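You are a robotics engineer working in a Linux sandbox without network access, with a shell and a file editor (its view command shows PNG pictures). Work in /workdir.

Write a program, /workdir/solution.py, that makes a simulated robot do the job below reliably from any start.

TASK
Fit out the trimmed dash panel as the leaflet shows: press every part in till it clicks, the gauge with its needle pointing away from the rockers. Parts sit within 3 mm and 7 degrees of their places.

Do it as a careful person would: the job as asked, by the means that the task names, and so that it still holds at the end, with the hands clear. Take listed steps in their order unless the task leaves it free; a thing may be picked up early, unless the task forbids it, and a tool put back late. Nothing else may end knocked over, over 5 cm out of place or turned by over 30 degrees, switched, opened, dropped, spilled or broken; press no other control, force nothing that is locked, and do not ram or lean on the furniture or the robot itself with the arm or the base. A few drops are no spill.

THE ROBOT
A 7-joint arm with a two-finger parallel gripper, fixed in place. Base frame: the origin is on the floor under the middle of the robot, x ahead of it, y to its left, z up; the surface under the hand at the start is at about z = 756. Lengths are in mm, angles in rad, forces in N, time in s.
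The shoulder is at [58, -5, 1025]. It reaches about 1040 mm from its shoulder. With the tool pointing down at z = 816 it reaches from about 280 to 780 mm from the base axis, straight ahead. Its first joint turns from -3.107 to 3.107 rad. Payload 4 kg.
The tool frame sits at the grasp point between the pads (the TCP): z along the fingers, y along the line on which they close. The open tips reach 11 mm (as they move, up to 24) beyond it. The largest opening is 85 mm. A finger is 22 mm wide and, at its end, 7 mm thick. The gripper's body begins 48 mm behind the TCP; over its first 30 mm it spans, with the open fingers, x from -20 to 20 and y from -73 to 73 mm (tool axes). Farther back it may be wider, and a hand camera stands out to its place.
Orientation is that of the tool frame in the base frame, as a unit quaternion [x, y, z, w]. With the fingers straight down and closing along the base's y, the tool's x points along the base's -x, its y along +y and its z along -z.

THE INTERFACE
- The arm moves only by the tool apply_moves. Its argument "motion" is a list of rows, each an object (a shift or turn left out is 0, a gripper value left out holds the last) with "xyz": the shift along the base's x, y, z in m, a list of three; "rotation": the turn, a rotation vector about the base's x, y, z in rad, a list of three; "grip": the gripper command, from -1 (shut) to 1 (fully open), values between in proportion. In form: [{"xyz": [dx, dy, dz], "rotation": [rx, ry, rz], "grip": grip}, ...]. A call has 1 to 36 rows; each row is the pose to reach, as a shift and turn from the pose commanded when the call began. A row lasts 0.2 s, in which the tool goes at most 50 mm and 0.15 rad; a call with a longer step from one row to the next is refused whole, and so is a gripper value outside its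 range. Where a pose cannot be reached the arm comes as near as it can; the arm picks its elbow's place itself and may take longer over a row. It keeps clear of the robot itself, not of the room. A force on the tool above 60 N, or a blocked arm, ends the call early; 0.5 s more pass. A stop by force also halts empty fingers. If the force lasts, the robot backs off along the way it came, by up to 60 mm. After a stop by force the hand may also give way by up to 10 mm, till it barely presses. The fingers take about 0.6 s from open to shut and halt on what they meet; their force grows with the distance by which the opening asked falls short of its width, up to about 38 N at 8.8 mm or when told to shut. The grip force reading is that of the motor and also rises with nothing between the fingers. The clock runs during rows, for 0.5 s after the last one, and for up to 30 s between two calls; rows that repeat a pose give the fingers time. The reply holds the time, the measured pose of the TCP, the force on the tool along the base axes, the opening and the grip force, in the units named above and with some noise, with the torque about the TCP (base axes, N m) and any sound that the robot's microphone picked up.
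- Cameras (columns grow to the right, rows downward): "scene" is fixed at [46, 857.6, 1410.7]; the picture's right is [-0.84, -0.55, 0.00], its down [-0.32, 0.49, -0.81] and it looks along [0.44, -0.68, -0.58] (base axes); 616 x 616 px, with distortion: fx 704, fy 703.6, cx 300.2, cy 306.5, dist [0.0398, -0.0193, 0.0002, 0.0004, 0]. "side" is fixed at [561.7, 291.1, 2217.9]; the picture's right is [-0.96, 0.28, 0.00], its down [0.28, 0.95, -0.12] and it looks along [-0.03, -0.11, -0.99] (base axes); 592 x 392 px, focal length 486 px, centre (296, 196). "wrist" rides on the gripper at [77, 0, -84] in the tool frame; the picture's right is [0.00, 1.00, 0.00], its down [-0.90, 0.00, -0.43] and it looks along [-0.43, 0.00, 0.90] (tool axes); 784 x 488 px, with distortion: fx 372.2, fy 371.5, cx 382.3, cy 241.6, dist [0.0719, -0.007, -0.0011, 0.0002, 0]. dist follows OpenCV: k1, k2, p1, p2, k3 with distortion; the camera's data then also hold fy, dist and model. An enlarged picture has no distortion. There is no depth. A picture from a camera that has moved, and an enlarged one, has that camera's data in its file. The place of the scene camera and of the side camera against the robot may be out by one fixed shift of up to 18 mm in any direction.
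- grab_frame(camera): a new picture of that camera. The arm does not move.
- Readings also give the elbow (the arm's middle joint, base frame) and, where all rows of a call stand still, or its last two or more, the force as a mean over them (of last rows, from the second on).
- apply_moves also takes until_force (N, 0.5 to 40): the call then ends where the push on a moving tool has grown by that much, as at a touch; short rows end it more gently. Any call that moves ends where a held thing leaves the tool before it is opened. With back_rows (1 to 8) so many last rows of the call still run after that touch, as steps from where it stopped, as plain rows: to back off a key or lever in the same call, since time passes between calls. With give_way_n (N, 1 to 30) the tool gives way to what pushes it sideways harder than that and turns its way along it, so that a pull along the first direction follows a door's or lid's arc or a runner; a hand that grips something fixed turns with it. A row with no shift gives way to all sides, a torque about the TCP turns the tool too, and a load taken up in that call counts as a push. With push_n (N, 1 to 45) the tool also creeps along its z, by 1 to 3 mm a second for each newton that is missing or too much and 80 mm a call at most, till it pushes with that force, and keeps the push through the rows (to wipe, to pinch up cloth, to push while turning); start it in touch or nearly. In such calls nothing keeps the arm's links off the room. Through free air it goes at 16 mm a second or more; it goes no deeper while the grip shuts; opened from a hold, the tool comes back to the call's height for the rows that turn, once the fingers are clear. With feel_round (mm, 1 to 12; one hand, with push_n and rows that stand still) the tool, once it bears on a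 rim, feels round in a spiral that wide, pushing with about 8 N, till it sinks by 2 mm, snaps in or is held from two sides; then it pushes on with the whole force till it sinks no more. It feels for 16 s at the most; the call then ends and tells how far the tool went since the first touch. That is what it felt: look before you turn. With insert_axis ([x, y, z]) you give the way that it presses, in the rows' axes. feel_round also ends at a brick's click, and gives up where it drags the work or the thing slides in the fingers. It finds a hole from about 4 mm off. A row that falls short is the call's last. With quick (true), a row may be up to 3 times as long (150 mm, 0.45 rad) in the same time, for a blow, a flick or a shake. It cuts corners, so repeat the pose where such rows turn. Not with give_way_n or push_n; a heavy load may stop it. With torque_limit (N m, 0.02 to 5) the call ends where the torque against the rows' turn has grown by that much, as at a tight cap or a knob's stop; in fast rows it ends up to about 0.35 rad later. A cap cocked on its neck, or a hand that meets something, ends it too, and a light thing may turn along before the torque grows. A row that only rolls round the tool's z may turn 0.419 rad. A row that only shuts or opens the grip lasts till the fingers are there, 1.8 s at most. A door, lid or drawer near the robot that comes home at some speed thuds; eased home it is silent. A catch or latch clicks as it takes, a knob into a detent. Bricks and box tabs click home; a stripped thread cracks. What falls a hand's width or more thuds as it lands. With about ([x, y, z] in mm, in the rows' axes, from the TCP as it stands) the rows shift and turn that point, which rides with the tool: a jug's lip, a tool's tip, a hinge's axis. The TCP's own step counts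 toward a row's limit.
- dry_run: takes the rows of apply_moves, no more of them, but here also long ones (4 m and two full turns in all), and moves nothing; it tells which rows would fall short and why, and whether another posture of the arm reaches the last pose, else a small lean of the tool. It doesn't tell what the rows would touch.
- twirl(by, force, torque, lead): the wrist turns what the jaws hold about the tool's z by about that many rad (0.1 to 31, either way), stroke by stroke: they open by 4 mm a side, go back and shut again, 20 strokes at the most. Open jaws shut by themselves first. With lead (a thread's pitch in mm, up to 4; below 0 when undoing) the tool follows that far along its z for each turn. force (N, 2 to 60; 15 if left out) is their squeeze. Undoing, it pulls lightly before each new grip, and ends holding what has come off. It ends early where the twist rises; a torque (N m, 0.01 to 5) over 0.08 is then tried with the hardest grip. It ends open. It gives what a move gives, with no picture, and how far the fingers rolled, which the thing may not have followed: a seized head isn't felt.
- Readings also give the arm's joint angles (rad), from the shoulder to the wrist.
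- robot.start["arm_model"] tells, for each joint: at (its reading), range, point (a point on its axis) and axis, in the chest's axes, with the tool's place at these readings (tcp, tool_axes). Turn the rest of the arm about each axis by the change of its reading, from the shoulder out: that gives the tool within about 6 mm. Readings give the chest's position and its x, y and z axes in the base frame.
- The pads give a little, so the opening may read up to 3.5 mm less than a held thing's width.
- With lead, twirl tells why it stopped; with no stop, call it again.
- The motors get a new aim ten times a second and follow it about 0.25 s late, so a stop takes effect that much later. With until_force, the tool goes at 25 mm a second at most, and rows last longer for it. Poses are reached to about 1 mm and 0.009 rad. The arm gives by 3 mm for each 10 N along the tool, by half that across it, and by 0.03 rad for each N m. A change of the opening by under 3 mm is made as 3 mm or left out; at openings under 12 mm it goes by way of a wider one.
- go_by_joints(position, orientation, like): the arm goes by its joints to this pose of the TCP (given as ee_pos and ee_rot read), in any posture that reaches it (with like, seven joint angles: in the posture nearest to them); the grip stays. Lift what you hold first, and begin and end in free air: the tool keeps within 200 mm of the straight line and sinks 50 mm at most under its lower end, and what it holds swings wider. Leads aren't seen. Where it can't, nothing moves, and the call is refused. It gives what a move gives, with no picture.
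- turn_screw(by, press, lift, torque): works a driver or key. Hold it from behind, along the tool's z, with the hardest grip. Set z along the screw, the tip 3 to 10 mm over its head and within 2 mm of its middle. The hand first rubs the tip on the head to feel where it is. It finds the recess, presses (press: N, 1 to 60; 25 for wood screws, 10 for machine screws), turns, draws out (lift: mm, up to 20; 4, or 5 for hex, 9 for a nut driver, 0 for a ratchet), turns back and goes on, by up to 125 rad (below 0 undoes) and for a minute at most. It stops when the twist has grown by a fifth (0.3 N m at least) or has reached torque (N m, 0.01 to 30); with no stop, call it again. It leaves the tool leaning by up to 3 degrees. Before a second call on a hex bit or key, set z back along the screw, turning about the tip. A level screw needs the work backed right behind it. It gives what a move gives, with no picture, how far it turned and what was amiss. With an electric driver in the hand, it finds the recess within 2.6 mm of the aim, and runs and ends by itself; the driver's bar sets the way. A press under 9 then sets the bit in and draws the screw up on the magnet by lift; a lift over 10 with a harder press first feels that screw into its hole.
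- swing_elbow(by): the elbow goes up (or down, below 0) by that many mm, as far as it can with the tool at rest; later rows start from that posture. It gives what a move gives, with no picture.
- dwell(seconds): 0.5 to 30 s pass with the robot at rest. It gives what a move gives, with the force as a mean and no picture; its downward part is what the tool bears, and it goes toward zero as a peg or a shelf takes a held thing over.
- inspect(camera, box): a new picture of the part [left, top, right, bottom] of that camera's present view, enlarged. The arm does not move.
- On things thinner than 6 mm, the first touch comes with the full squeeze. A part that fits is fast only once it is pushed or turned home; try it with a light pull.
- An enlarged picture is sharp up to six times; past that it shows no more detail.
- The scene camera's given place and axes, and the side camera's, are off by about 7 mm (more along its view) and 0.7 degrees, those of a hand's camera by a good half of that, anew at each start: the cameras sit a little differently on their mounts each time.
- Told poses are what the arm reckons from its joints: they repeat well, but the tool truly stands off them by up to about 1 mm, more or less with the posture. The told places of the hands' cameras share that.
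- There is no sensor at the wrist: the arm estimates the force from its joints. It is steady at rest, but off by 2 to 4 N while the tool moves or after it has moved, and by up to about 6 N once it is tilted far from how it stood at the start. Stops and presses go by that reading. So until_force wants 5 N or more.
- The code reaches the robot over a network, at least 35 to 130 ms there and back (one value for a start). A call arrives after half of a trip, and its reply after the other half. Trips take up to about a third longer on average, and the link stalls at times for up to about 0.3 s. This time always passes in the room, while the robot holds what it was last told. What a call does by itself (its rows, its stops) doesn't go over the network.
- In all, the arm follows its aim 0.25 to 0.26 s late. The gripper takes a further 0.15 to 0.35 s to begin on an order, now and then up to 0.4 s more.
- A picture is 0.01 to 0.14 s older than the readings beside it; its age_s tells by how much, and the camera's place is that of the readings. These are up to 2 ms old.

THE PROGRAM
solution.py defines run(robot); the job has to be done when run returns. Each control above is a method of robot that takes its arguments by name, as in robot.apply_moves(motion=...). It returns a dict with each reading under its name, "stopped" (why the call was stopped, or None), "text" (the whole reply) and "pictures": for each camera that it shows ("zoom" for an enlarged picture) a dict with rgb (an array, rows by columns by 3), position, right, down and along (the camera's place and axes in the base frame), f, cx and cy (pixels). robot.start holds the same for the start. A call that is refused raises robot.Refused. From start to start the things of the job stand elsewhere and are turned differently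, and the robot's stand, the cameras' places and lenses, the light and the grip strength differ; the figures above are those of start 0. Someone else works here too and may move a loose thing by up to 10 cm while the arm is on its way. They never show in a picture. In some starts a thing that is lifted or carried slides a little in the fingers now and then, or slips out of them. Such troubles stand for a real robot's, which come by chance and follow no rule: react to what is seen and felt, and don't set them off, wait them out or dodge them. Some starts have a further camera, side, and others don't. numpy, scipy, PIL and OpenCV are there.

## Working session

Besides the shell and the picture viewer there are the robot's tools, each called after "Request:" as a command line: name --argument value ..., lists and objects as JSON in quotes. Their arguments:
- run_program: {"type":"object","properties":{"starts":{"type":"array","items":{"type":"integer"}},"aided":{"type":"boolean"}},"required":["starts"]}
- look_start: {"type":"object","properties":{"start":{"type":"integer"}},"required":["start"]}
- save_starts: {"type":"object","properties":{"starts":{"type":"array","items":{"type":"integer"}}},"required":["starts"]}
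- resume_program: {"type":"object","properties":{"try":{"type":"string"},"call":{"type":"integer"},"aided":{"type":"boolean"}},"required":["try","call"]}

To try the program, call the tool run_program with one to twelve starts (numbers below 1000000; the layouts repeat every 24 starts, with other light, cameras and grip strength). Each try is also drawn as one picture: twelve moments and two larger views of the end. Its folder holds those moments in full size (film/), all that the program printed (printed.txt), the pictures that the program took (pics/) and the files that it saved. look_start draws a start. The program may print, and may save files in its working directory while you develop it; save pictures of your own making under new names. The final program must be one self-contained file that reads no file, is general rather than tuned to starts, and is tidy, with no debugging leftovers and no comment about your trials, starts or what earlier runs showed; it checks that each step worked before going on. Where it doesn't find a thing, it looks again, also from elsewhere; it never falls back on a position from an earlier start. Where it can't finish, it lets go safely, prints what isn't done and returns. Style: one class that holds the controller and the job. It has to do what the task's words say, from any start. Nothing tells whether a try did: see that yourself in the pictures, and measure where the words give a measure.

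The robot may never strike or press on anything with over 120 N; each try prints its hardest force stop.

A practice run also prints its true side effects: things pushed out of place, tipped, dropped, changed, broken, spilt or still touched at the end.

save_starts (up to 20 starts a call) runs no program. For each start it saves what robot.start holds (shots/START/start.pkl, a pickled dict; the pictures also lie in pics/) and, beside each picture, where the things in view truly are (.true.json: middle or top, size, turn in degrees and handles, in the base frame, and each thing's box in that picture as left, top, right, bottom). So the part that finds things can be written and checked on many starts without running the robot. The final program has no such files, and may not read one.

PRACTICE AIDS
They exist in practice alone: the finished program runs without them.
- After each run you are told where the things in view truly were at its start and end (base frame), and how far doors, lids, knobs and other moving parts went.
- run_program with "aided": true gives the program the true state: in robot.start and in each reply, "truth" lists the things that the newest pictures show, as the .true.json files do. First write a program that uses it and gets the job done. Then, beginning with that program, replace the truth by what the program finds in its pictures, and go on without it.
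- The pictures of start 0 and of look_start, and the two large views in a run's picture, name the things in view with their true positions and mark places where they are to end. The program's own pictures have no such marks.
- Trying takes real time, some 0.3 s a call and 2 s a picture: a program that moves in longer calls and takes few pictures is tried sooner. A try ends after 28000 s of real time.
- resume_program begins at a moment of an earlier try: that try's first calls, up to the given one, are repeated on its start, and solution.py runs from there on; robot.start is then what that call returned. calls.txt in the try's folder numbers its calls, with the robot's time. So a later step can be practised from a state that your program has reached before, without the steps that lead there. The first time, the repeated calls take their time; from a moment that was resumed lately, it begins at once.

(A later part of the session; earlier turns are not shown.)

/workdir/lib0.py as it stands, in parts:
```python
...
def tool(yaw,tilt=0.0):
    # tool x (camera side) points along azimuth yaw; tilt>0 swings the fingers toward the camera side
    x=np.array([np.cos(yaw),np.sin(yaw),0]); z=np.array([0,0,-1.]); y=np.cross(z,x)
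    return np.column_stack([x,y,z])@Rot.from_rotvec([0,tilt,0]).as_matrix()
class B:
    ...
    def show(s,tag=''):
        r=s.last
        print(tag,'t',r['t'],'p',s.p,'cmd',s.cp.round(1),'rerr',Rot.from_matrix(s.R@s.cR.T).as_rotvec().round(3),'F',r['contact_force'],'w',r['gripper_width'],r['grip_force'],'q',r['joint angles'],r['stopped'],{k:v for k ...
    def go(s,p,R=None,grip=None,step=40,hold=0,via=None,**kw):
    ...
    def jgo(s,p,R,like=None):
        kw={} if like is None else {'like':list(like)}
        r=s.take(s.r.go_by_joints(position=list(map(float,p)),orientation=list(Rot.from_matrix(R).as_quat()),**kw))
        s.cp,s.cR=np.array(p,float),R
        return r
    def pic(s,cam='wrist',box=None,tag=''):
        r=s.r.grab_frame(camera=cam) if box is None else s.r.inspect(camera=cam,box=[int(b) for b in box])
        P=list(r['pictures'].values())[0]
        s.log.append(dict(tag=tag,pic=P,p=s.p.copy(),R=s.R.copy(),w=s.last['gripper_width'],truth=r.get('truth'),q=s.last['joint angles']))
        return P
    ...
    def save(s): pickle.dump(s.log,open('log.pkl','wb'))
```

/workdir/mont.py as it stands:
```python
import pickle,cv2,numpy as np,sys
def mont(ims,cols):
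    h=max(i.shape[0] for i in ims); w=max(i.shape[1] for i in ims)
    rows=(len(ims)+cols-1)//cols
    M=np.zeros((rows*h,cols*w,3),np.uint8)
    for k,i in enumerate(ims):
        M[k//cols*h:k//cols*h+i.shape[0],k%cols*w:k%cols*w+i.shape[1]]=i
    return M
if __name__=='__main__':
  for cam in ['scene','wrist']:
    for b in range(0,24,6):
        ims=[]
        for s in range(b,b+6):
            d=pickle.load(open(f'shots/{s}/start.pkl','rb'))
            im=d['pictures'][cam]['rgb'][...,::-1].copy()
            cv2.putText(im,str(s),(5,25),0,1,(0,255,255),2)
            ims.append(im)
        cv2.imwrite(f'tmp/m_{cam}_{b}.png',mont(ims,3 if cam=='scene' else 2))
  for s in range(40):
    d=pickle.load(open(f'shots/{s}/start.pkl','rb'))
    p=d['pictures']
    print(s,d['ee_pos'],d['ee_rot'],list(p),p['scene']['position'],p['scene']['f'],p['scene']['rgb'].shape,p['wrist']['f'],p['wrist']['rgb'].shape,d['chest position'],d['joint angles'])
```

View /workdir/tmp/a.png

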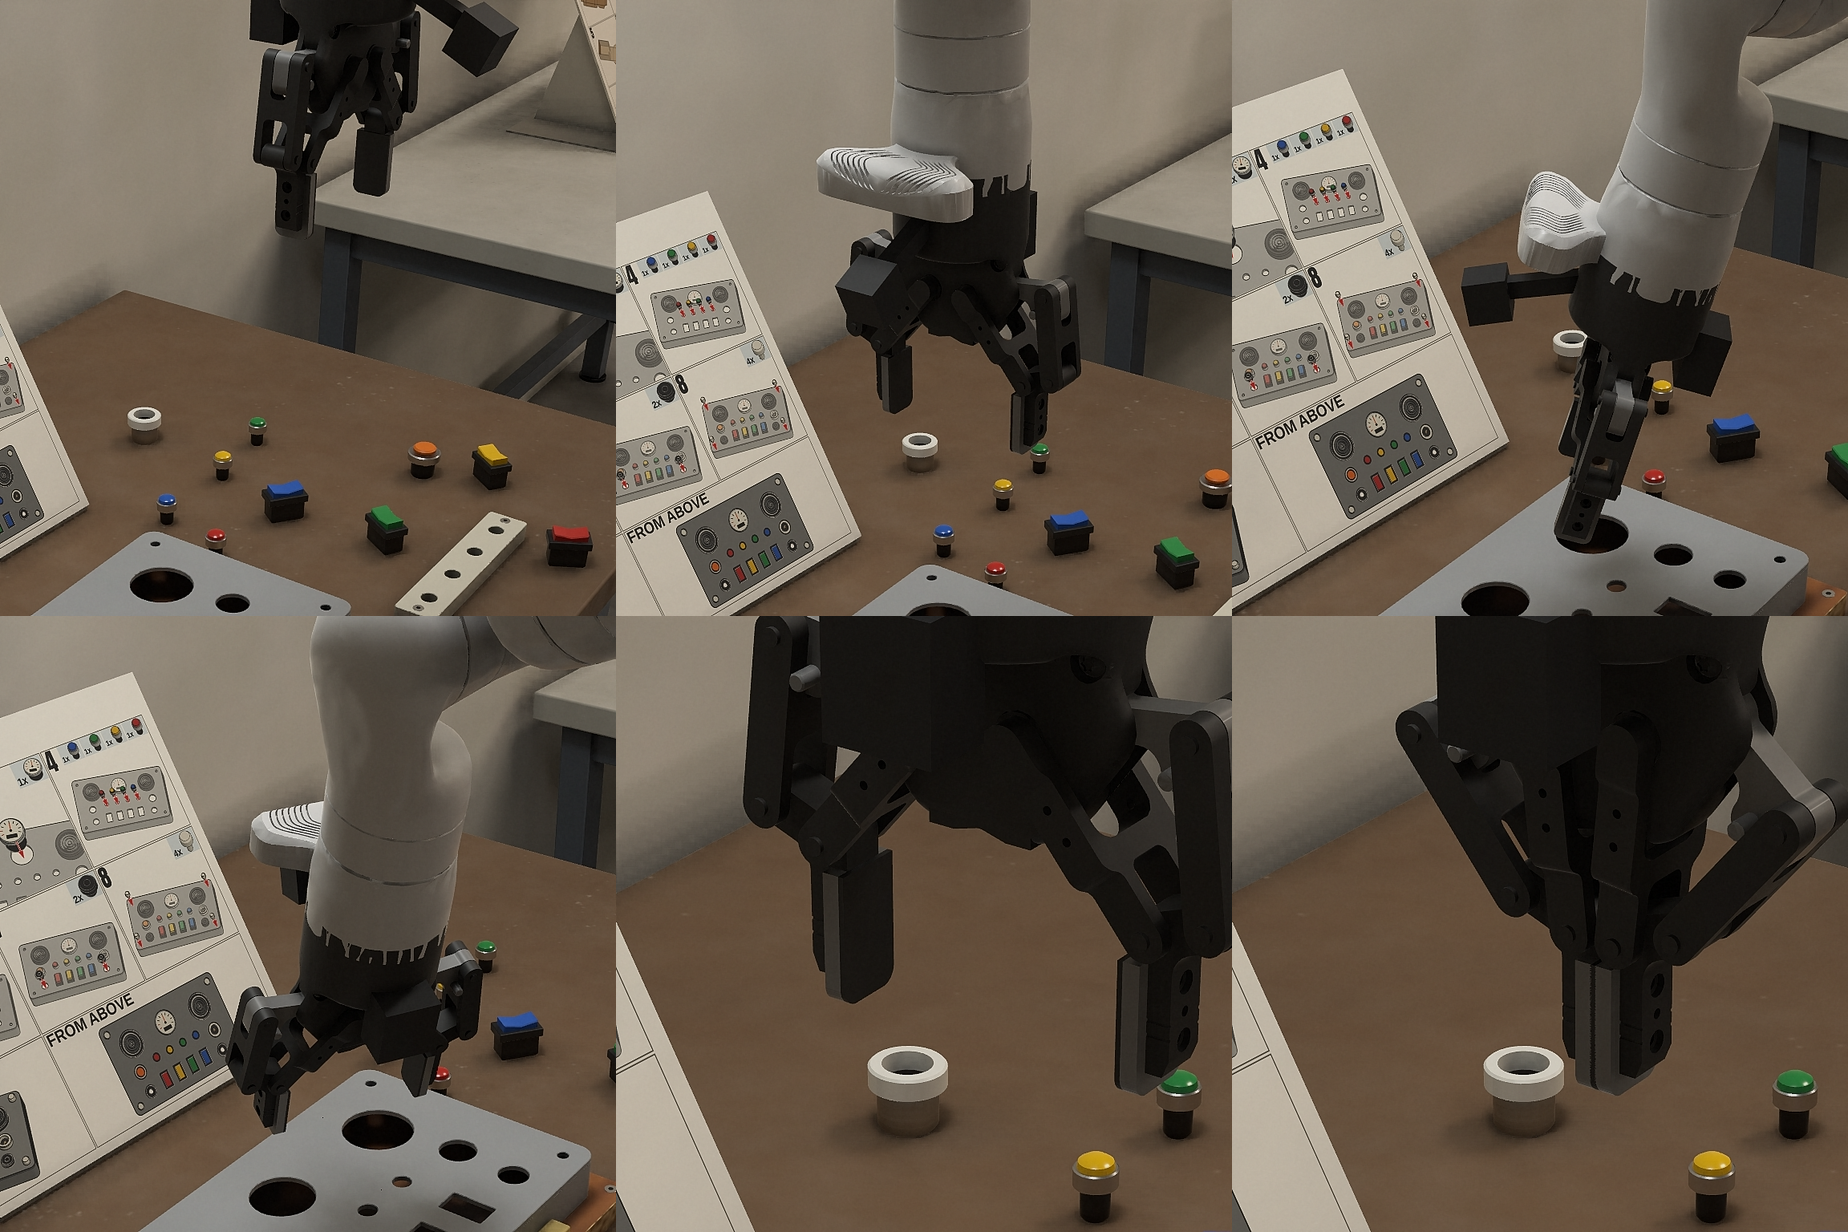

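View /workdir/tmp/b.png

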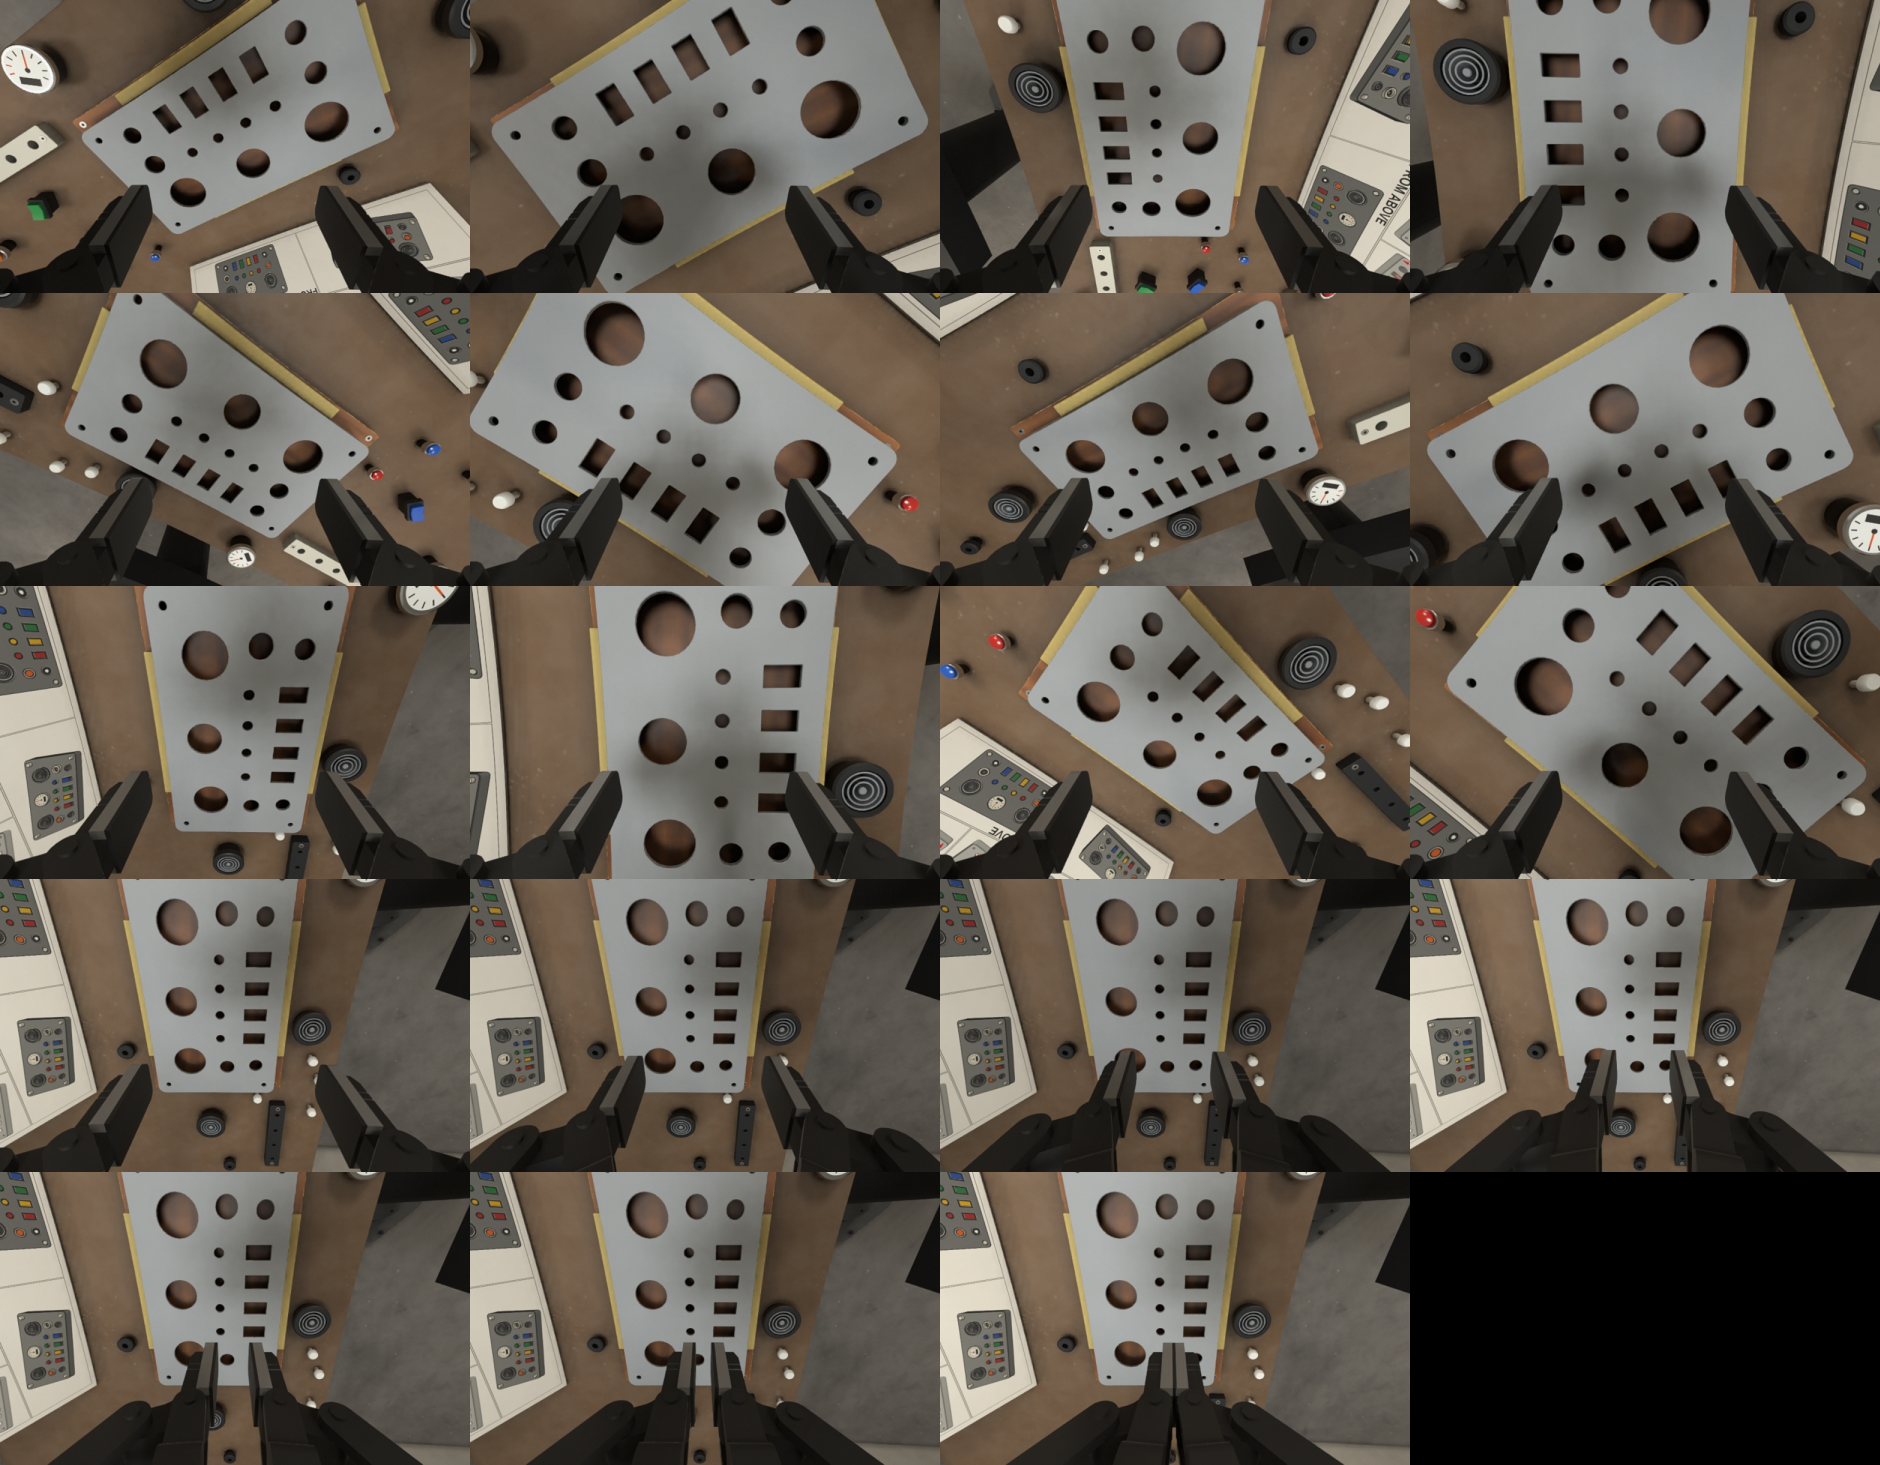

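```bash
cd /workdir; cat > vis0.py <<'E'
import numpy as np, cv2, pickle
from scipy.spatial.transform import Rotation as Rot
from scipy.ndimage import map_coordinates
from scipy.optimize import least_squares
class Cam:
    def __init__(s,P,mount=np.zeros(6)):
        s.rgb=P['rgb']; s.P=P
        A=np.column_stack([P['right'],P['down'],P['along']]); u,_,vt=np.linalg.svd(A); s.A0=u@vt; s.c0=np.array(P['position'],float)
        s.f=np.array([P['f'],P.get('fy',P['f'])]); s.pp=np.array([P['cx'],P['cy']]); s.k=np.array(P.get('dist',np.zeros(5)),float)
        s.set(mount)
    def set(s,m):
        s.c=s.c0+s.A0@m[:3]; s.A=s.A0@Rot.from_rotvec(m[3:6]).as_matrix(); return s
    def proj(s,X):
        q=(np.asarray(X,float)-s.c)@s.A; x=q[...,0]/q[...,2]; y=q[...,1]/q[...,2]; r=x*x+y*y; k1,k2,p1,p2,k3=s.k
        g=1+r*(k1+r*(k2+r*k3))
        return np.stack([x*g+2*p1*x*y+p2*(r+2*x*x),y*g+p1*(r+2*y*y)+2*p2*x*y],-1)*s.f+s.pp
    def ray(s,uv):
        d=(np.asarray(uv,float)-s.pp)/s.f; x,y=d[...,0].copy(),d[...,1].copy(); k1,k2,p1,p2,k3=s.k
        for _ in range(8):
            r=x*x+y*y; g=1+r*(k1+r*(k2+r*k3))
            x,y=(d[...,0]-2*p1*x*y-p2*(r+2*x*x))/g,(d[...,1]-p1*(r+2*y*y)-2*p2*x*y)/g
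        return np.stack([x,y,np.ones_like(x)],-1)@s.A.T
    def plane(s,uv,z):
        d=s.ray(uv); return s.c+d*((z-s.c[2])/d[...,2])[...,None]
    def warp(s,X):
        uv=s.proj(X).astype(np.float32); return cv2.remap(s.rgb,uv[...,0],uv[...,1],cv2.INTER_LINEAR)
def grid(c,z,half,res,yaw=0):
    u=np.arange(-half[0],half[0],res); v=np.arange(-half[1],half[1],res)
    U,V=np.meshgrid(u,-v); ex=np.array([np.cos(yaw),np.sin(yaw)]); ey=np.array([-ex[1],ex[0]])
    return np.dstack([c[0]+U*ex[0]+V*ey[0],c[1]+U*ex[1]+V*ey[1],np.full(U.shape,float(z))])
E
python3 -c "
from vis0 import *
from mont import mont
L=pickle.load(open('runs/006_start0/log.pkl','rb'))
for l in L:
    if l['tag']=='panel':
        c=Cam(l['pic']); print((l['R'].T@(c.c-l['p'])).round(2),(l['R'].T@c.A[:,2]).round(4),(l['R'].T@c.A[:,0]).round(4),l['pic']['age_s'])
C=[Cam(l['pic']) for l in L if l['tag']=='panel']
ims=[]
for z in (775,785):
  for i in (0,6):
    ims.append(C[i].warp(grid([555,180],z,(180,120),0.5,-np.pi/2))[...,::-1])
cv2.imwrite('tmp/a.png',mont(ims,2))
"
```

```text
[ 76.27   1.15 -84.8 ] [-0.4297 -0.0018  0.903 ] [-2.3e-03  1.0e+00  9.0e-04] 0.027
[ 76.27   0.91 -85.16] [-4.301e-01 -5.000e-04  9.028e-01] [-0.0013  1.     -0.    ] 0.041
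[ 77.42   1.1  -84.79] [-0.4303 -0.0011  0.9027] [-7.e-04  1.e+00  8.e-04] 0.026
[ 77.76   0.94 -84.54] [-0.4302 -0.0013  0.9027] [-1.3e-03  1.0e+00  8.0e-04] 0.02
[ 78.11   0.1  -84.7 ] [-4.311e-01 -1.000e-04  9.023e-01] [-3.e-04  1.e+00 -0.e+00] 0.018
[ 78.11   0.16 -84.36] [-4.310e-01 -9.000e-04  9.023e-01] [-1.6e-03  1.0e+00  2.0e-04] 0.019
[ 77.51  -1.02 -84.65] [-4.313e-01  2.000e-04  9.022e-01] [-7.e-04  1.e+00 -6.e-04] 0.016
[ 77.51  -1.11 -84.69] [-4.302e-01  4.000e-04  9.027e-01] [-1.e-04  1.e+00 -5.e-04] 0.03
[ 75.99  -0.99 -84.51] [-4.313e-01 -9.000e-04  9.022e-01] [-0.0022  1.      0.    ] 0.029
[ 76.39  -1.06 -85.36] [-0.4311  0.0016  0.9023] [-0.001   1.     -0.0023] 0.017
[ 75.92  -0.67 -84.66] [-4.291e-01  1.000e-04  9.032e-01] [-9.e-04  1.e+00 -5.e-04] 0.047
[ 75.34  -0.75 -85.59] [-4.280e-01  5.000e-04  9.038e-01] [ 8.e-04  1.e+00 -2.e-04] 0.028
```

View /workdir/tmp/a.png

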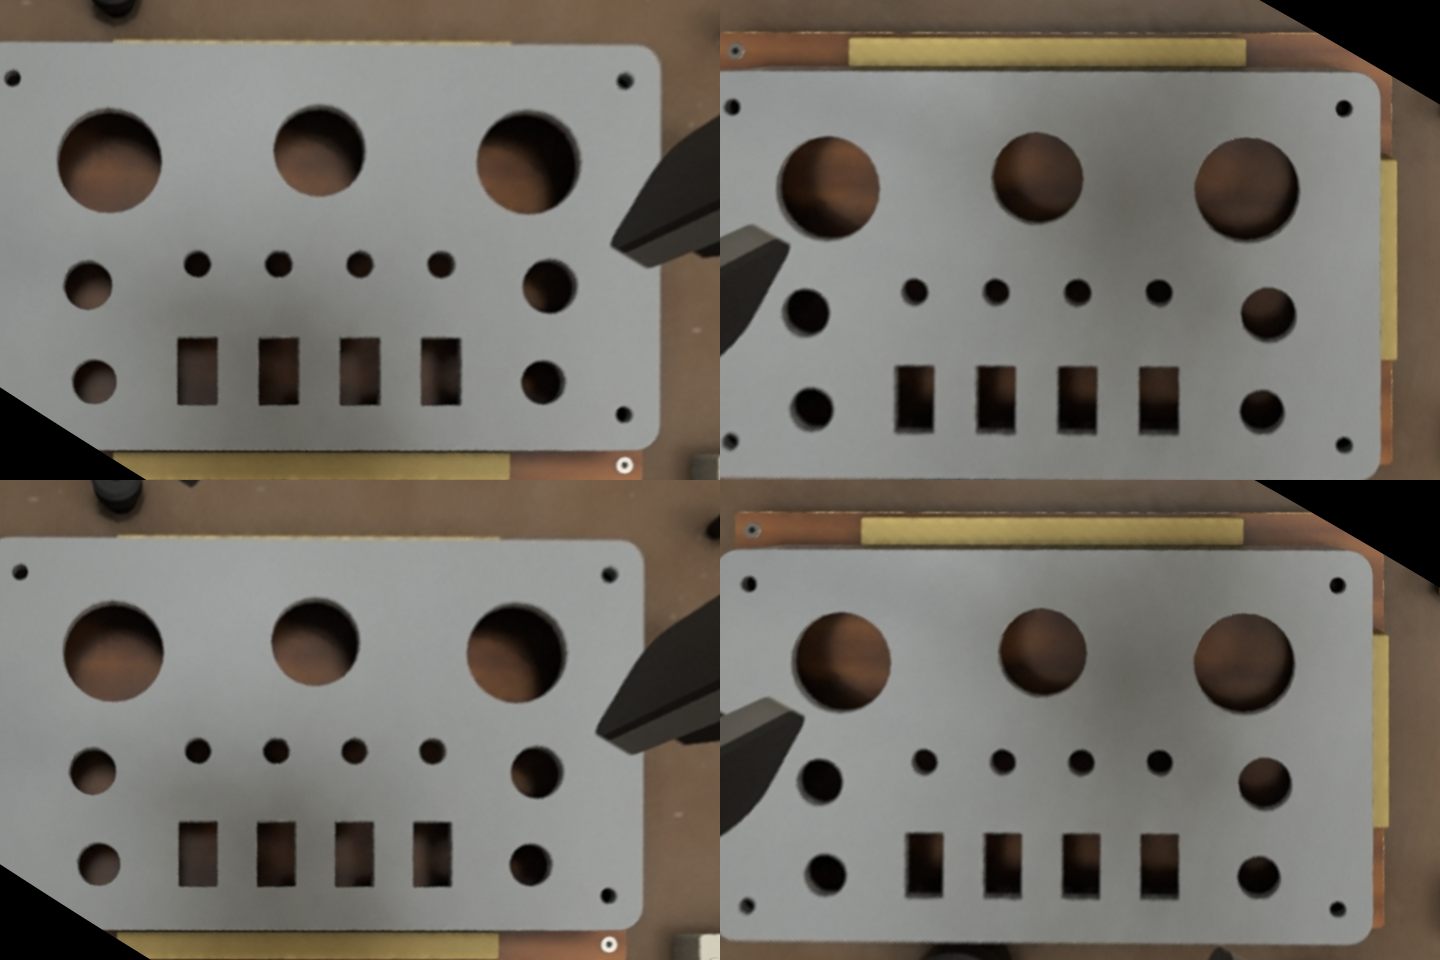

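```bash
cd /workdir; cat > ba0.py <<'E'
from vis0 import *
import sys
L=pickle.load(open('runs/006_start0/log.pkl','rb'))
tag=sys.argv[1]
L=[l for l in L if l['tag']==tag]
a=np.arctan2(77,84+77*0); 
for l in L:
    c=Cam(l['pic']); 
    if tag=='panel': print((c.c-l['p']-l['R']@np.array([76.9,0,-84.7])).round(2), end=' ')
print()
C=[Cam(l['pic']) for l in L]
H=np.array([[-103,43,25,0],[103,43,25,0],[0,48,22,0],[-60,-8,6.5,0],[-20,-8,6.5,0],[20,-8,6.5,0],[60,-8,6.5,0],[-60,-60,9.8,16.2],[-20,-60,9.8,16.2],[20,-60,9.8,16.2],[60,-60,9.8,16.2],[-113,-19,12,0],[113,-19,13,0],[-110,-66,11,0],[110,-66,11,0],[-150,82,4.2,0],[150,82,4.2,0],[-150,-82,4.2,0],[150,-82,4.2,0]],float)
def world(pose,uv):
    ex=np.array([np.cos(pose[3]),np.sin(pose[3])]); ey=np.array([-ex[1],ex[0]])
    xy=pose[:2]+uv[...,:1]*ex+uv[...,1:2]*ey
    return np.concatenate([xy,np.full(xy.shape[:-1]+(1,),pose[2])],-1)
def outline(h):
    if h[3]==0:
        t=np.linspace(0,2*np.pi,32,endpoint=False); n=np.c_[np.cos(t),np.sin(t)]; return h[:2]+n*h[2],n
    t=np.linspace(-.7,.7,8); o=np.ones(8)
    p=np.r_[np.c_[o,t],np.c_[-o,t],np.c_[t,o],np.c_[t,-o]]; n=np.r_[np.c_[o,0*t],np.c_[-o,0*t],np.c_[0*t,o],np.c_[0*t,-o]]
    return h[:2]+p*h[2:],n
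pose=np.array([550.,190,781,-np.pi/2]); m=np.zeros(6); D=np.zeros((len(C),3))
for it,rng in enumerate([7,4,2.5,2,1.5,1.5]):
    obs=[]
    for ci,c in enumerate(C):
        c.set(m); c.c=c.c+D[ci]; g=cv2.GaussianBlur(c.rgb[...,2].astype(np.float32),(0,0),0.6)
        for hi,h in enumerate(H):
            p,n=outline(h); s=np.arange(-rng,rng+.01,0.1)
            uv=c.proj(world(pose,p[:,None]+n[:,None]*s[None,:,None]))
            if uv.min()<3 or uv[...,0].max()>780 or uv[...,1].max()>484: continue
            I=map_coordinates(g,[uv[...,1],uv[...,0]],order=1)
            if I[:,-1].min()<50 and it>0: continue
            G=np.gradient(I,axis=1); from scipy.ndimage import gaussian_filter1d as gf; G=gf(G,2,axis=1)
            k=G.argmax(1); ok=(k>1)&(k<len(s)-2)&(G.max(1)>1)
            for j in np.where(ok)[0]: obs.append((ci,hi,j,*uv[j,k[j]]))
    obs=np.array(obs); ci=obs[:,0].astype(int); hi=obs[:,1].astype(int); jj=obs[:,2].astype(int)
    free=it>=1
    def un(x):
        return x[:4],x[4:10],(H+x[10:10+76].reshape(-1,4)*(np.c_[np.ones((19,3)),H[:,3]>0]) if free else H),(x[86:].reshape(-1,3) if it>=4 else D)
    def res(x):
        ps,mm,HH,DD=un(x); r=np.zeros(len(obs)); O=np.array([outline(h) for h in HH])
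        ex=np.array([np.cos(ps[3]),np.sin(ps[3])]); ey=np.array([-ex[1],ex[0]])
        for k,c in enumerate(C):
            w=ci==k; c.set(mm); c.c=c.c+DD[k]; X=c.plane(obs[w,3:],ps[2])[:,:2]-ps[:2]; q=np.c_[X@ex,X@ey]
            d=q-HH[hi[w],:2]
            r[w]=np.where(HH[hi[w],3]==0,np.linalg.norm(d,axis=1)-HH[hi[w],2],((q-O[hi[w],0,jj[w]])*O[hi[w],1,jj[w]]).sum(1))
        return np.r_[r,HH[15:,:2].sum(0),HH[15,1]-HH[16,1]+HH[17,1]-HH[18,1],x[10:86]*1e-3,x[86:]*0.5]
    x=np.r_[pose,m,np.zeros(76),D.ravel()]
    sol=least_squares(res,x,loss='soft_l1',f_scale=0.3,x_scale=np.r_[1,1,1,.01,1,1,1,.01,.01,.01,np.ones(76+D.size)],max_nfev=12)
    pose,m,H,D=un(sol.x); print(it,len(obs),np.median(np.abs(sol.fun)).round(3),pose.round(3),m.round(4))
print(H.round(2)); print(D.round(2))
E
time python3 ba0.py panel; python3 ba0.py panelz | tail -33
```

```text
[1.14 0.66 0.09] [1.1  0.4  0.25] [1.1  0.52 0.09] [0.94 0.87 0.11] [1.05 0.6  0.  ] [1.12 0.58 0.03] [ 1.02  0.6  -0.05] [1.05 0.69 0.17] [ 0.98  0.92 -0.19] [1.07 0.68 0.48] [ 1.18  0.17 -0.04] [1.8  0.63 0.39] 
0 1123 0.469 [545.257 200.101 789.838  -1.603] [ 2.015e-01 -6.765e-01 -7.528e+00 -5.600e-03 -1.040e-02  2.790e-02]
1 6055 0.158 [544.753 200.525 789.021  -1.567] [-1.6182e+00  8.6540e-01  4.5792e+00  2.3000e-03 -4.2000e-03 -7.3000e-03]
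2 6139 0.173 [545.461 200.628 789.085  -1.566] [-1.6700e+00  8.7360e-01  4.4073e+00  2.2000e-03 -4.0000e-03 -8.3000e-03]
3 6177 0.187 [545.466 200.622 789.033  -1.566] [-1.6660e+00  8.9000e-01  4.5333e+00  2.3000e-03 -4.0000e-03 -8.4000e-03]
4 6181 0.031 [553.447 192.98  731.056  -1.573] [-1.966000e-01 -1.216880e+01  2.408809e+02  2.000000e-03 -6.400000e-03
 -2.800000e-03]
5 5920 0.016 [553.44  192.98  731.044  -1.571] [-2.238000e-01 -1.217590e+01  2.408548e+02  1.600000e-03 -5.900000e-03
 -3.900000e-03]
[[-2.343e+01  9.580e+00  5.780e+00  0.000e+00]
 [ 2.345e+01  9.580e+00  5.800e+00  0.000e+00]
 [ 2.000e-02  1.076e+01  5.080e+00  0.000e+00]
 [-1.361e+01 -1.910e+00  1.460e+00  0.000e+00]
 [-4.520e+00 -1.900e+00  1.480e+00  0.000e+00]
 [ 4.550e+00 -1.900e+00  1.490e+00  0.000e+00]
 [ 1.366e+01 -1.890e+00  1.500e+00  0.000e+00]
 [-1.361e+01 -1.386e+01  2.200e+00  3.770e+00]
 [-4.510e+00 -1.386e+01  2.210e+00  3.770e+00]
 [ 4.570e+00 -1.385e+01  2.220e+00  3.770e+00]
 [ 1.366e+01 -1.385e+01  2.230e+00  3.770e+00]
 [-2.582e+01 -4.300e+00  2.650e+00  0.000e+00]
 [ 2.587e+01 -4.290e+00  3.040e+00  0.000e+00]
 [-2.512e+01 -1.509e+01  2.410e+00  0.000e+00]
 [ 2.517e+01 -1.507e+01  2.440e+00  0.000e+00]
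 [-3.425e+01  1.869e+01  8.800e-01  0.000e+00]
 [ 3.423e+01  1.869e+01  8.900e-01  0.000e+00]
 [-3.427e+01 -1.870e+01  8.700e-01  0.000e+00]
 [ 3.429e+01 -1.868e+01  8.900e-01  0.000e+00]]
[[  0.76   0.41 -26.46]
 [ -0.03   0.11  28.32]
 [ -0.38  -0.27 -27.07]
 [ -0.6   -0.35  27.87]
 [  0.44  -0.17 -26.47]
 [ -0.26   0.14  28.04]
 [  0.15   0.36 -26.85]
 [ -0.61  -0.3   28.22]
 [ -0.55  -0.17 -26.89]
 [  1.19  -0.14  28.31]
 [  0.27   0.49 -26.89]
 [  0.08  -0.    28.04]]
5 5920 0.019 [553.263 193.079 732.147  -1.571] [-2.076000e-01 -1.191770e+01  2.365713e+02  7.000000e-04 -6.000000e-03
 -3.800000e-03]
[[-2.472e+01  1.011e+01  6.110e+00  0.000e+00]
 [ 2.475e+01  1.011e+01  6.130e+00  0.000e+00]
 [ 2.000e-02  1.135e+01  5.360e+00  0.000e+00]
 [-1.436e+01 -2.010e+00  1.550e+00  0.000e+00]
 [-4.770e+00 -2.000e+00  1.560e+00  0.000e+00]
 [ 4.820e+00 -2.000e+00  1.580e+00  0.000e+00]
 [ 1.441e+01 -2.000e+00  1.580e+00  0.000e+00]
 [-1.436e+01 -1.463e+01  2.320e+00  3.970e+00]
 [-4.770e+00 -1.462e+01  2.330e+00  3.970e+00]
 [ 4.830e+00 -1.462e+01  2.340e+00  3.980e+00]
 [ 1.442e+01 -1.460e+01  2.350e+00  3.970e+00]
 [-2.726e+01 -4.530e+00  2.800e+00  0.000e+00]
 [ 2.730e+01 -4.530e+00  3.210e+00  0.000e+00]
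 [-2.653e+01 -1.593e+01  2.560e+00  0.000e+00]
 [ 2.656e+01 -1.590e+01  2.580e+00  0.000e+00]
 [-3.614e+01  1.973e+01  9.300e-01  0.000e+00]
 [ 3.614e+01  1.972e+01  9.300e-01  0.000e+00]
 [-3.618e+01 -1.973e+01  9.300e-01  0.000e+00]
 [ 3.618e+01 -1.972e+01  9.300e-01  0.000e+00]]
[[  0.6    0.35 -26.14]
 [ -0.16   0.03  27.82]
 [ -0.34  -0.3  -26.64]
 [ -0.63  -0.3   27.4 ]
 [  0.43  -0.19 -26.06]
 [ -0.19   0.15  27.55]
 [  0.11   0.27 -26.55]
 [ -0.54  -0.26  27.75]
 [ -0.52  -0.2  -26.48]
 [  1.17  -0.23  27.74]
 [  0.31   0.47 -26.49]
 [  0.16   0.29  27.79]]
real	0m23.936s
user	0m30.872s
sys	0m0.188s
```

```bash
cd /workdir; python3 - <<'E'
s=open('ba0.py').read()
import re
s=re.sub(r"H=np.array\(\[\[-103.*","H=np.array([[-98,40,24.3,0],[98,40,24.3,0],[0,45,21.3,0],[-57,-8,6.3,0],[-19,-8,6.3,0],[19,-8,6.3,0],[57,-8,6.3,0],[-57,-58,9.3,15.8],[-19,-58,9.3,15.8],[19,-58,9.3,15.8],[57,-58,9.3,15.8],[-108,-18,11.3,0],[108,-18,12.8,0],[-105,-63,10.3,0],[105,-63,10.3,0],[-143,78,3.8,0],[143,78,3.8,0],[-143,-78,3.8,0],[143,-78,3.8,0]],float)",s)
s=s.replace("pose=np.array([550.,190,781,-np.pi/2])","pose=np.array([545.5,200.5,789,-np.pi/2])")
s=s.replace("return np.r_[r,HH","r*=143/HH[15:,0].__abs__().mean()\n        return np.r_[r,HH")
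s=s.replace("x[86:]*0.5]","x[86:]*1.0]").replace("from vis0 import *","from vis0 import *\nnp.set_printoptions(suppress=True)")
open('ba0.py','w').write(s)
E
python3 ba0.py panel | tail -37; python3 ba0.py panelz | tail -32 | head -20
```

```text
0 6179 0.171 [545.475 200.588 789.068  -1.568] [-1.6326  0.887   4.0815  0.0023 -0.0041 -0.006 ]
1 6016 0.16 [545.452 200.599 788.997  -1.566] [-1.6754  0.895   4.4895  0.0024 -0.0039 -0.0085]
2 6140 0.18 [545.455 200.636 789.113  -1.566] [-1.663   0.8672  4.2253  0.0022 -0.004  -0.0084]
3 6177 0.187 [545.46  200.63  789.056  -1.566] [-1.6665  0.8756  4.3728  0.0023 -0.004  -0.0084]
4 6181 0.122 [545.557 200.645 789.173  -1.573] [-1.0631  0.7943  4.652   0.0019 -0.0064 -0.0025]
5 6176 0.105 [545.557 200.654 789.139  -1.573] [-1.0518  0.7945  4.6722  0.0019 -0.0065 -0.0023]
[[ -97.69   39.89   24.23    0.  ]
 [  97.74   39.9    24.27    0.  ]
 [   0.08   44.83   21.22    0.  ]
 [ -56.78   -7.98    6.15    0.  ]
 [ -18.82   -7.95    6.2     0.  ]
 [  18.99   -7.92    6.23    0.  ]
 [  56.92   -7.9     6.27    0.  ]
 [ -56.78  -57.84    9.26   15.79]
 [ -18.8   -57.83    9.26   15.76]
 [  19.06  -57.82    9.3    15.84]
 [  56.92  -57.8     9.29   15.81]
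 [-107.74  -17.93   11.19    0.  ]
 [ 107.82  -17.9    12.74    0.  ]
 [-104.79  -62.9    10.17    0.  ]
 [ 104.88  -62.82   10.24    0.  ]
 [-142.66   77.84    3.66    0.  ]
 [ 142.61   77.85    3.72    0.  ]
 [-142.77  -77.87    3.68    0.  ]
 [ 142.82  -77.82    3.75    0.  ]]
[[ 0.29  0.13  0.31]
 [-0.16  0.07 -0.03]
 [ 0.    0.2   0.08]
 [-0.03 -0.31  0.06]
 [ 0.07 -0.21  0.  ]
 [-0.12  0.14  0.03]
 [-0.07  0.12 -0.27]
 [-0.02  0.06 -0.02]
 [-0.18 -0.26 -0.03]
 [ 0.23 -0.06 -0.12]
 [ 0.03  0.13 -0.06]
 [ 0.02 -0.15  0.07]]
5 6173 0.105 [545.52  200.644 789.544  -1.572] [-1.0664  0.6928  4.1265  0.0007 -0.0063 -0.0031]
[[ -97.74   39.91   24.25    0.  ]
 [  97.77   39.93   24.28    0.  ]
 [   0.12   44.86   21.26    0.  ]
 [ -56.8    -7.99    6.2     0.  ]
 [ -18.83   -7.91    6.22    0.  ]
 [  19.04   -7.91    6.25    0.  ]
 [  56.95   -7.9     6.28    0.  ]
 [ -56.83  -57.87    9.31   15.8 ]
 [ -18.82  -57.86    9.26   15.76]
 [  19.04  -57.83    9.3    15.83]
 [  56.96  -57.8     9.31   15.78]
 [-107.78  -17.93   11.2     0.  ]
 [ 107.84  -17.91   12.74    0.  ]
 [-104.81  -62.92   10.2     0.  ]
 [ 104.91  -62.85   10.26    0.  ]
 [-142.76   77.9     3.68    0.  ]
 [ 142.69   77.92    3.72    0.  ]
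 [-142.84  -77.89    3.68    0.  ]
 [ 142.92  -77.92    3.74    0.  ]]
```

```bash
cd /workdir; cat lib0.py - > solution.py <<'E'
def run(robot):
    b=B(robot)
    T=robot.start['truth']
    b.jgo([480,100,950],tool(np.pi/2),like=[0.3,0.5,0,1.3,0,1.3,1.5])
    for i in [0,2,3,4,6,8,11,12,14]:
        t=T[i]; c=np.array(t['centre'])
        # low side view from the robot's side or from the left/right
        az={0:1.2,2:-1.2,3:-0.9,4:-1.2,6:-0.8,8:1.2,11:-1.5,12:-1.3,14:-1.0}[i]
        R=tool(az,-0.55)
        b.go([b.cp[0],b.cp[1],950])
        p=np.array([c[0],c[1],840])+np.array([np.cos(az),np.sin(az),0])*45
        try:
            b.jgo([p[0],p[1],950],R,like=[np.arctan2(c[1],c[0]),0.6,0,1.3,0,1.3,az-np.arctan2(c[1],c[0])])
        except robot.Refused as e:
            print(e); continue
        b.go(p,R,hold=1); b.show(t['name'])
        P=b.pic('wrist',tag='w')
        d=c-P['position']; z=d@P['along']; u=P['cx']+P['f']*(d@P['right'])/z; v=P['cy']+P['f']*(d@P['down'])/z
        h=max(42,t['size'][1]*0.6*P['f']/z); v=np.clip(v,h,488-h)
        b.pic('wrist',[u-h*1.6,v-h,u+h*1.6,v+h],tag='z%d'%i)
    b.save()
E
```

```text
(no output)
```

Request:
run_program --starts '[0]' --aided true

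```text
start 0: the program ran to its end; ended at 38 s after 34 calls; force stops 0; side effects: none; picture: runs/007_start0/film.png
truly, at the start (base frame, mm): round air vent middle [395.0, 253.0, 754.0], turned -174.0 degrees; round air vent middle [560.0, 469.0, 754.0], turned -127.0 degrees; round gauge middle [369.0, 41.0, 755.0], turned 52.0 degrees; orange horn button middle [539.0, -251.0, 754.0], turned 11.0 degrees; white accessory port middle [789.0, -157.0, 753.0], turned -13.0 degrees; cable grommet middle [700.0, 303.0, 749.0], turned -2.0 degrees; cable grommet middle [523.0, 600.0, 749.0], turned 111.0 degrees; white push clip middle [366.0, 436.0, 751.0], turned 125.0 degrees; white push clip middle [471.0, 404.0, 751.0], turned -35.0 degrees; white push clip middle [381.0, 319.0, 751.0], turned -66.0 degrees; white push clip middle [363.0, 361.0, 751.0], turned 171.0 degrees; red pilot lens middle [615.0, -19.0, 753.0], turned -42.0 degrees; red rocker middle [370.0, -184.0, 755.0], turned 119.0 degrees; yellow pilot lens middle [686.0, -137.0, 753.0], turned 132.0 degrees; yellow rocker middle [481.0, -273.0, 755.0], turned 54.0 degrees; green pilot lens middle [696.0, -212.0, 753.0], turned 43.0 degrees
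truly, at the end (base frame, mm): round air vent middle [395.0, 253.0, 754.0], turned -174.0 degrees; round air vent middle [560.0, 469.0, 754.0], turned -127.0 degrees; round gauge middle [369.0, 41.0, 755.0], turned 52.0 degrees; orange horn button middle [539.0, -251.0, 754.0], turned 11.0 degrees; white accessory port middle [789.0, -157.0, 753.0], turned -13.0 degrees; cable grommet middle [700.0, 303.0, 749.0], turned -2.0 degrees; cable grommet middle [523.0, 600.0, 749.0], turned 111.0 degrees; white push clip middle [366.0, 436.0, 751.0], turned 125.0 degrees; white push clip middle [471.0, 404.0, 751.0], turned -35.0 degrees; white push clip middle [381.0, 319.0, 751.0], turned -66.0 degrees; white push clip middle [363.0, 361.0, 751.0], turned 171.0 degrees; red pilot lens middle [615.0, -19.0, 753.0], turned -42.0 degrees; red rocker middle [370.0, -184.0, 755.0], turned 119.0 degrees; yellow pilot lens middle [686.0, -137.0, 753.0], turned 132.0 degrees; yellow rocker middle [481.0, -273.0, 755.0], turned 54.0 degrees; green pilot lens middle [696.0, -212.0, 753.0], turned 43.0 degrees
round air vent t 10.1 p [411.  295.1 840.1] cmd [411.3 294.9 840. ] rerr [-0.002  0.003 -0.001] F [0.8, -0.2, -0.7] w 85.3 0.0 q [0.986, 0.956, 0.339, 1.199, -0.031, 1.517, 0.492] None {}
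round gauge t 17.6 p [ 3.851e+02 -4.000e-01  8.397e+02] cmd [385.3  -0.9 840. ] rerr [ 0.001 -0.001 -0.   ] F [1.4, -0.6, 0.5] w 85.3 0.1 q [-0.492, 0.625, -0.159, 1.955, -0.382, 0.979, -0.574] None {}
it found no way there; nothing moved
it found no way there; nothing moved
it found no way there; nothing moved
it found no way there; nothing moved
red pilot lens t 26.4 p [617.9 -63.7 839.9] cmd [618.2 -63.9 840. ] rerr [ 0.002  0.006 -0.002] F [1.1, -1.5, 1.0] w 85.3 0.0 q [-0.431, 0.965, -0.113, 1.154, -0.421, 1.299, -0.977] None {}
red rocker t 31.8 p [ 381.6 -227.4  840.3] cmd [ 382.  -227.4  840. ] rerr [-0.     0.     0.001] F [0.9, -0.6, 1.1] w 85.3 0.1 q [-0.852, 0.798, -0.068, 1.529, -0.213, 1.311, -0.4] None {}
yellow rocker t 37.6 p [ 504.1 -309.7  840.8] cmd [ 505.3 -310.9  840. ] rerr [-0.018 -0.026 -0.003] F [0.1, 0.3, -0.1] w 85.3 0.0 q [-0.817, 1.182, -0.405, 0.696, 0.154, 1.782, -0.442] None {}
```

```bash
cd /workdir; python3 -c "
import cv2,pickle
from mont import mont
L=pickle.load(open('runs/007_start0/log.pkl','rb'))
ims=[l['pic']['rgb'][...,::-1] for l in L if l['tag'][0]=='z']
cv2.imwrite('tmp/a.png',mont(ims,2))
"; python3 - <<'E'
import pickle,numpy as np
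np.set_printoptions(suppress=True,precision=1,linewidth=200)
from scipy.spatial.transform import Rotation as Rot
for s in (0,5,20):
    d=pickle.load(open(f'/workdir/shots/{s}/start.pkl','rb')); m=d['arm_model']
    # bring the model back to zero angles
    P=np.array(m['point']+[m['tcp']]); A=np.array(m['axis']); T=np.array(m['tool_axes'])
    for j in range(6,-1,-1):
        R=Rot.from_rotvec(-A[j]*m['at'][j]).as_matrix(); P[j+1:]=(P[j+1:]-P[j])@R.T+P[j]; A[j+1:]=A[j+1:]@R.T; T=T@R.T
    print(P.T); print(A.T); print(T, m['range'])
E
```

```text
[[  60.    60.    60.    60.    60.1   60.1   60.    60.1]
 [   0.    -5.4  -11.7   -5.3    1.     1.2    1.3    1.3]
 [-128.4    0.   210.4  420.8  629.1  735.1  902.5 1044.6]]
[[ 0.  0. -0. -0. -0. -0. -0.]
 [ 0.  1.  0.  1.  0.  1.  0.]
 [ 1.  0. -1.  0. -1.  0. -1.]]
[[-1.  0.  0.]
 [-0. -1. -0.]
 [ 0. -0.  1.]] [[-3.05433, 3.05433], [-2.19911, 2.19911], [-3.05433, 3.05433], [0.03491, 2.53073], [-3.05433, 3.05433], [-2.04204, 2.04204], [-3.05433, 3.05433]]
[[  60.    60.    60.    59.9   59.9   59.9   59.9   59.8]
 [   0.    -5.3  -11.8   -5.4    1.     1.2    1.3    1.3]
 [-128.4    0.   210.4  420.7  629.2  735.1  902.6 1044.6]]
[[ 0. -0.  0. -0.  0. -0. -0.]
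 [ 0.  1.  0.  1.  0.  1.  0.]
 [ 1.  0. -1. -0. -1.  0. -1.]]
[[-1.  0.  0.]
 [-0. -1. -0.]
 [ 0. -0.  1.]] [[-3.05433, 3.05433], [-2.19911, 2.19911], [-3.05433, 3.05433], [0.03491, 2.53073], [-3.05433, 3.05433], [-2.04204, 2.04204], [-3.05433, 3.05433]]
[[  60.    60.    60.    60.1   60.1   60.    60.    60. ]
 [   0.    -5.4  -11.7   -5.3    1.1    1.2    1.4    1.5]
 [-128.4    0.   210.4  420.8  629.2  735.2  902.7 1044.7]]
[[ 0. -0.  0. -0.  0. -0.  0.]
 [ 0.  1. -0.  1.  0.  1.  0.]
 [ 1.  0. -1. -0. -1. -0. -1.]]
[[-1. -0. -0.]
 [ 0. -1. -0.]
 [-0. -0.  1.]] [[-3.05433, 3.05433], [-2.19911, 2.19911], [-3.05433, 3.05433], [0.03491, 2.53073], [-3.05433, 3.05433], [-2.04204, 2.04204], [-3.05433, 3.05433]]
```

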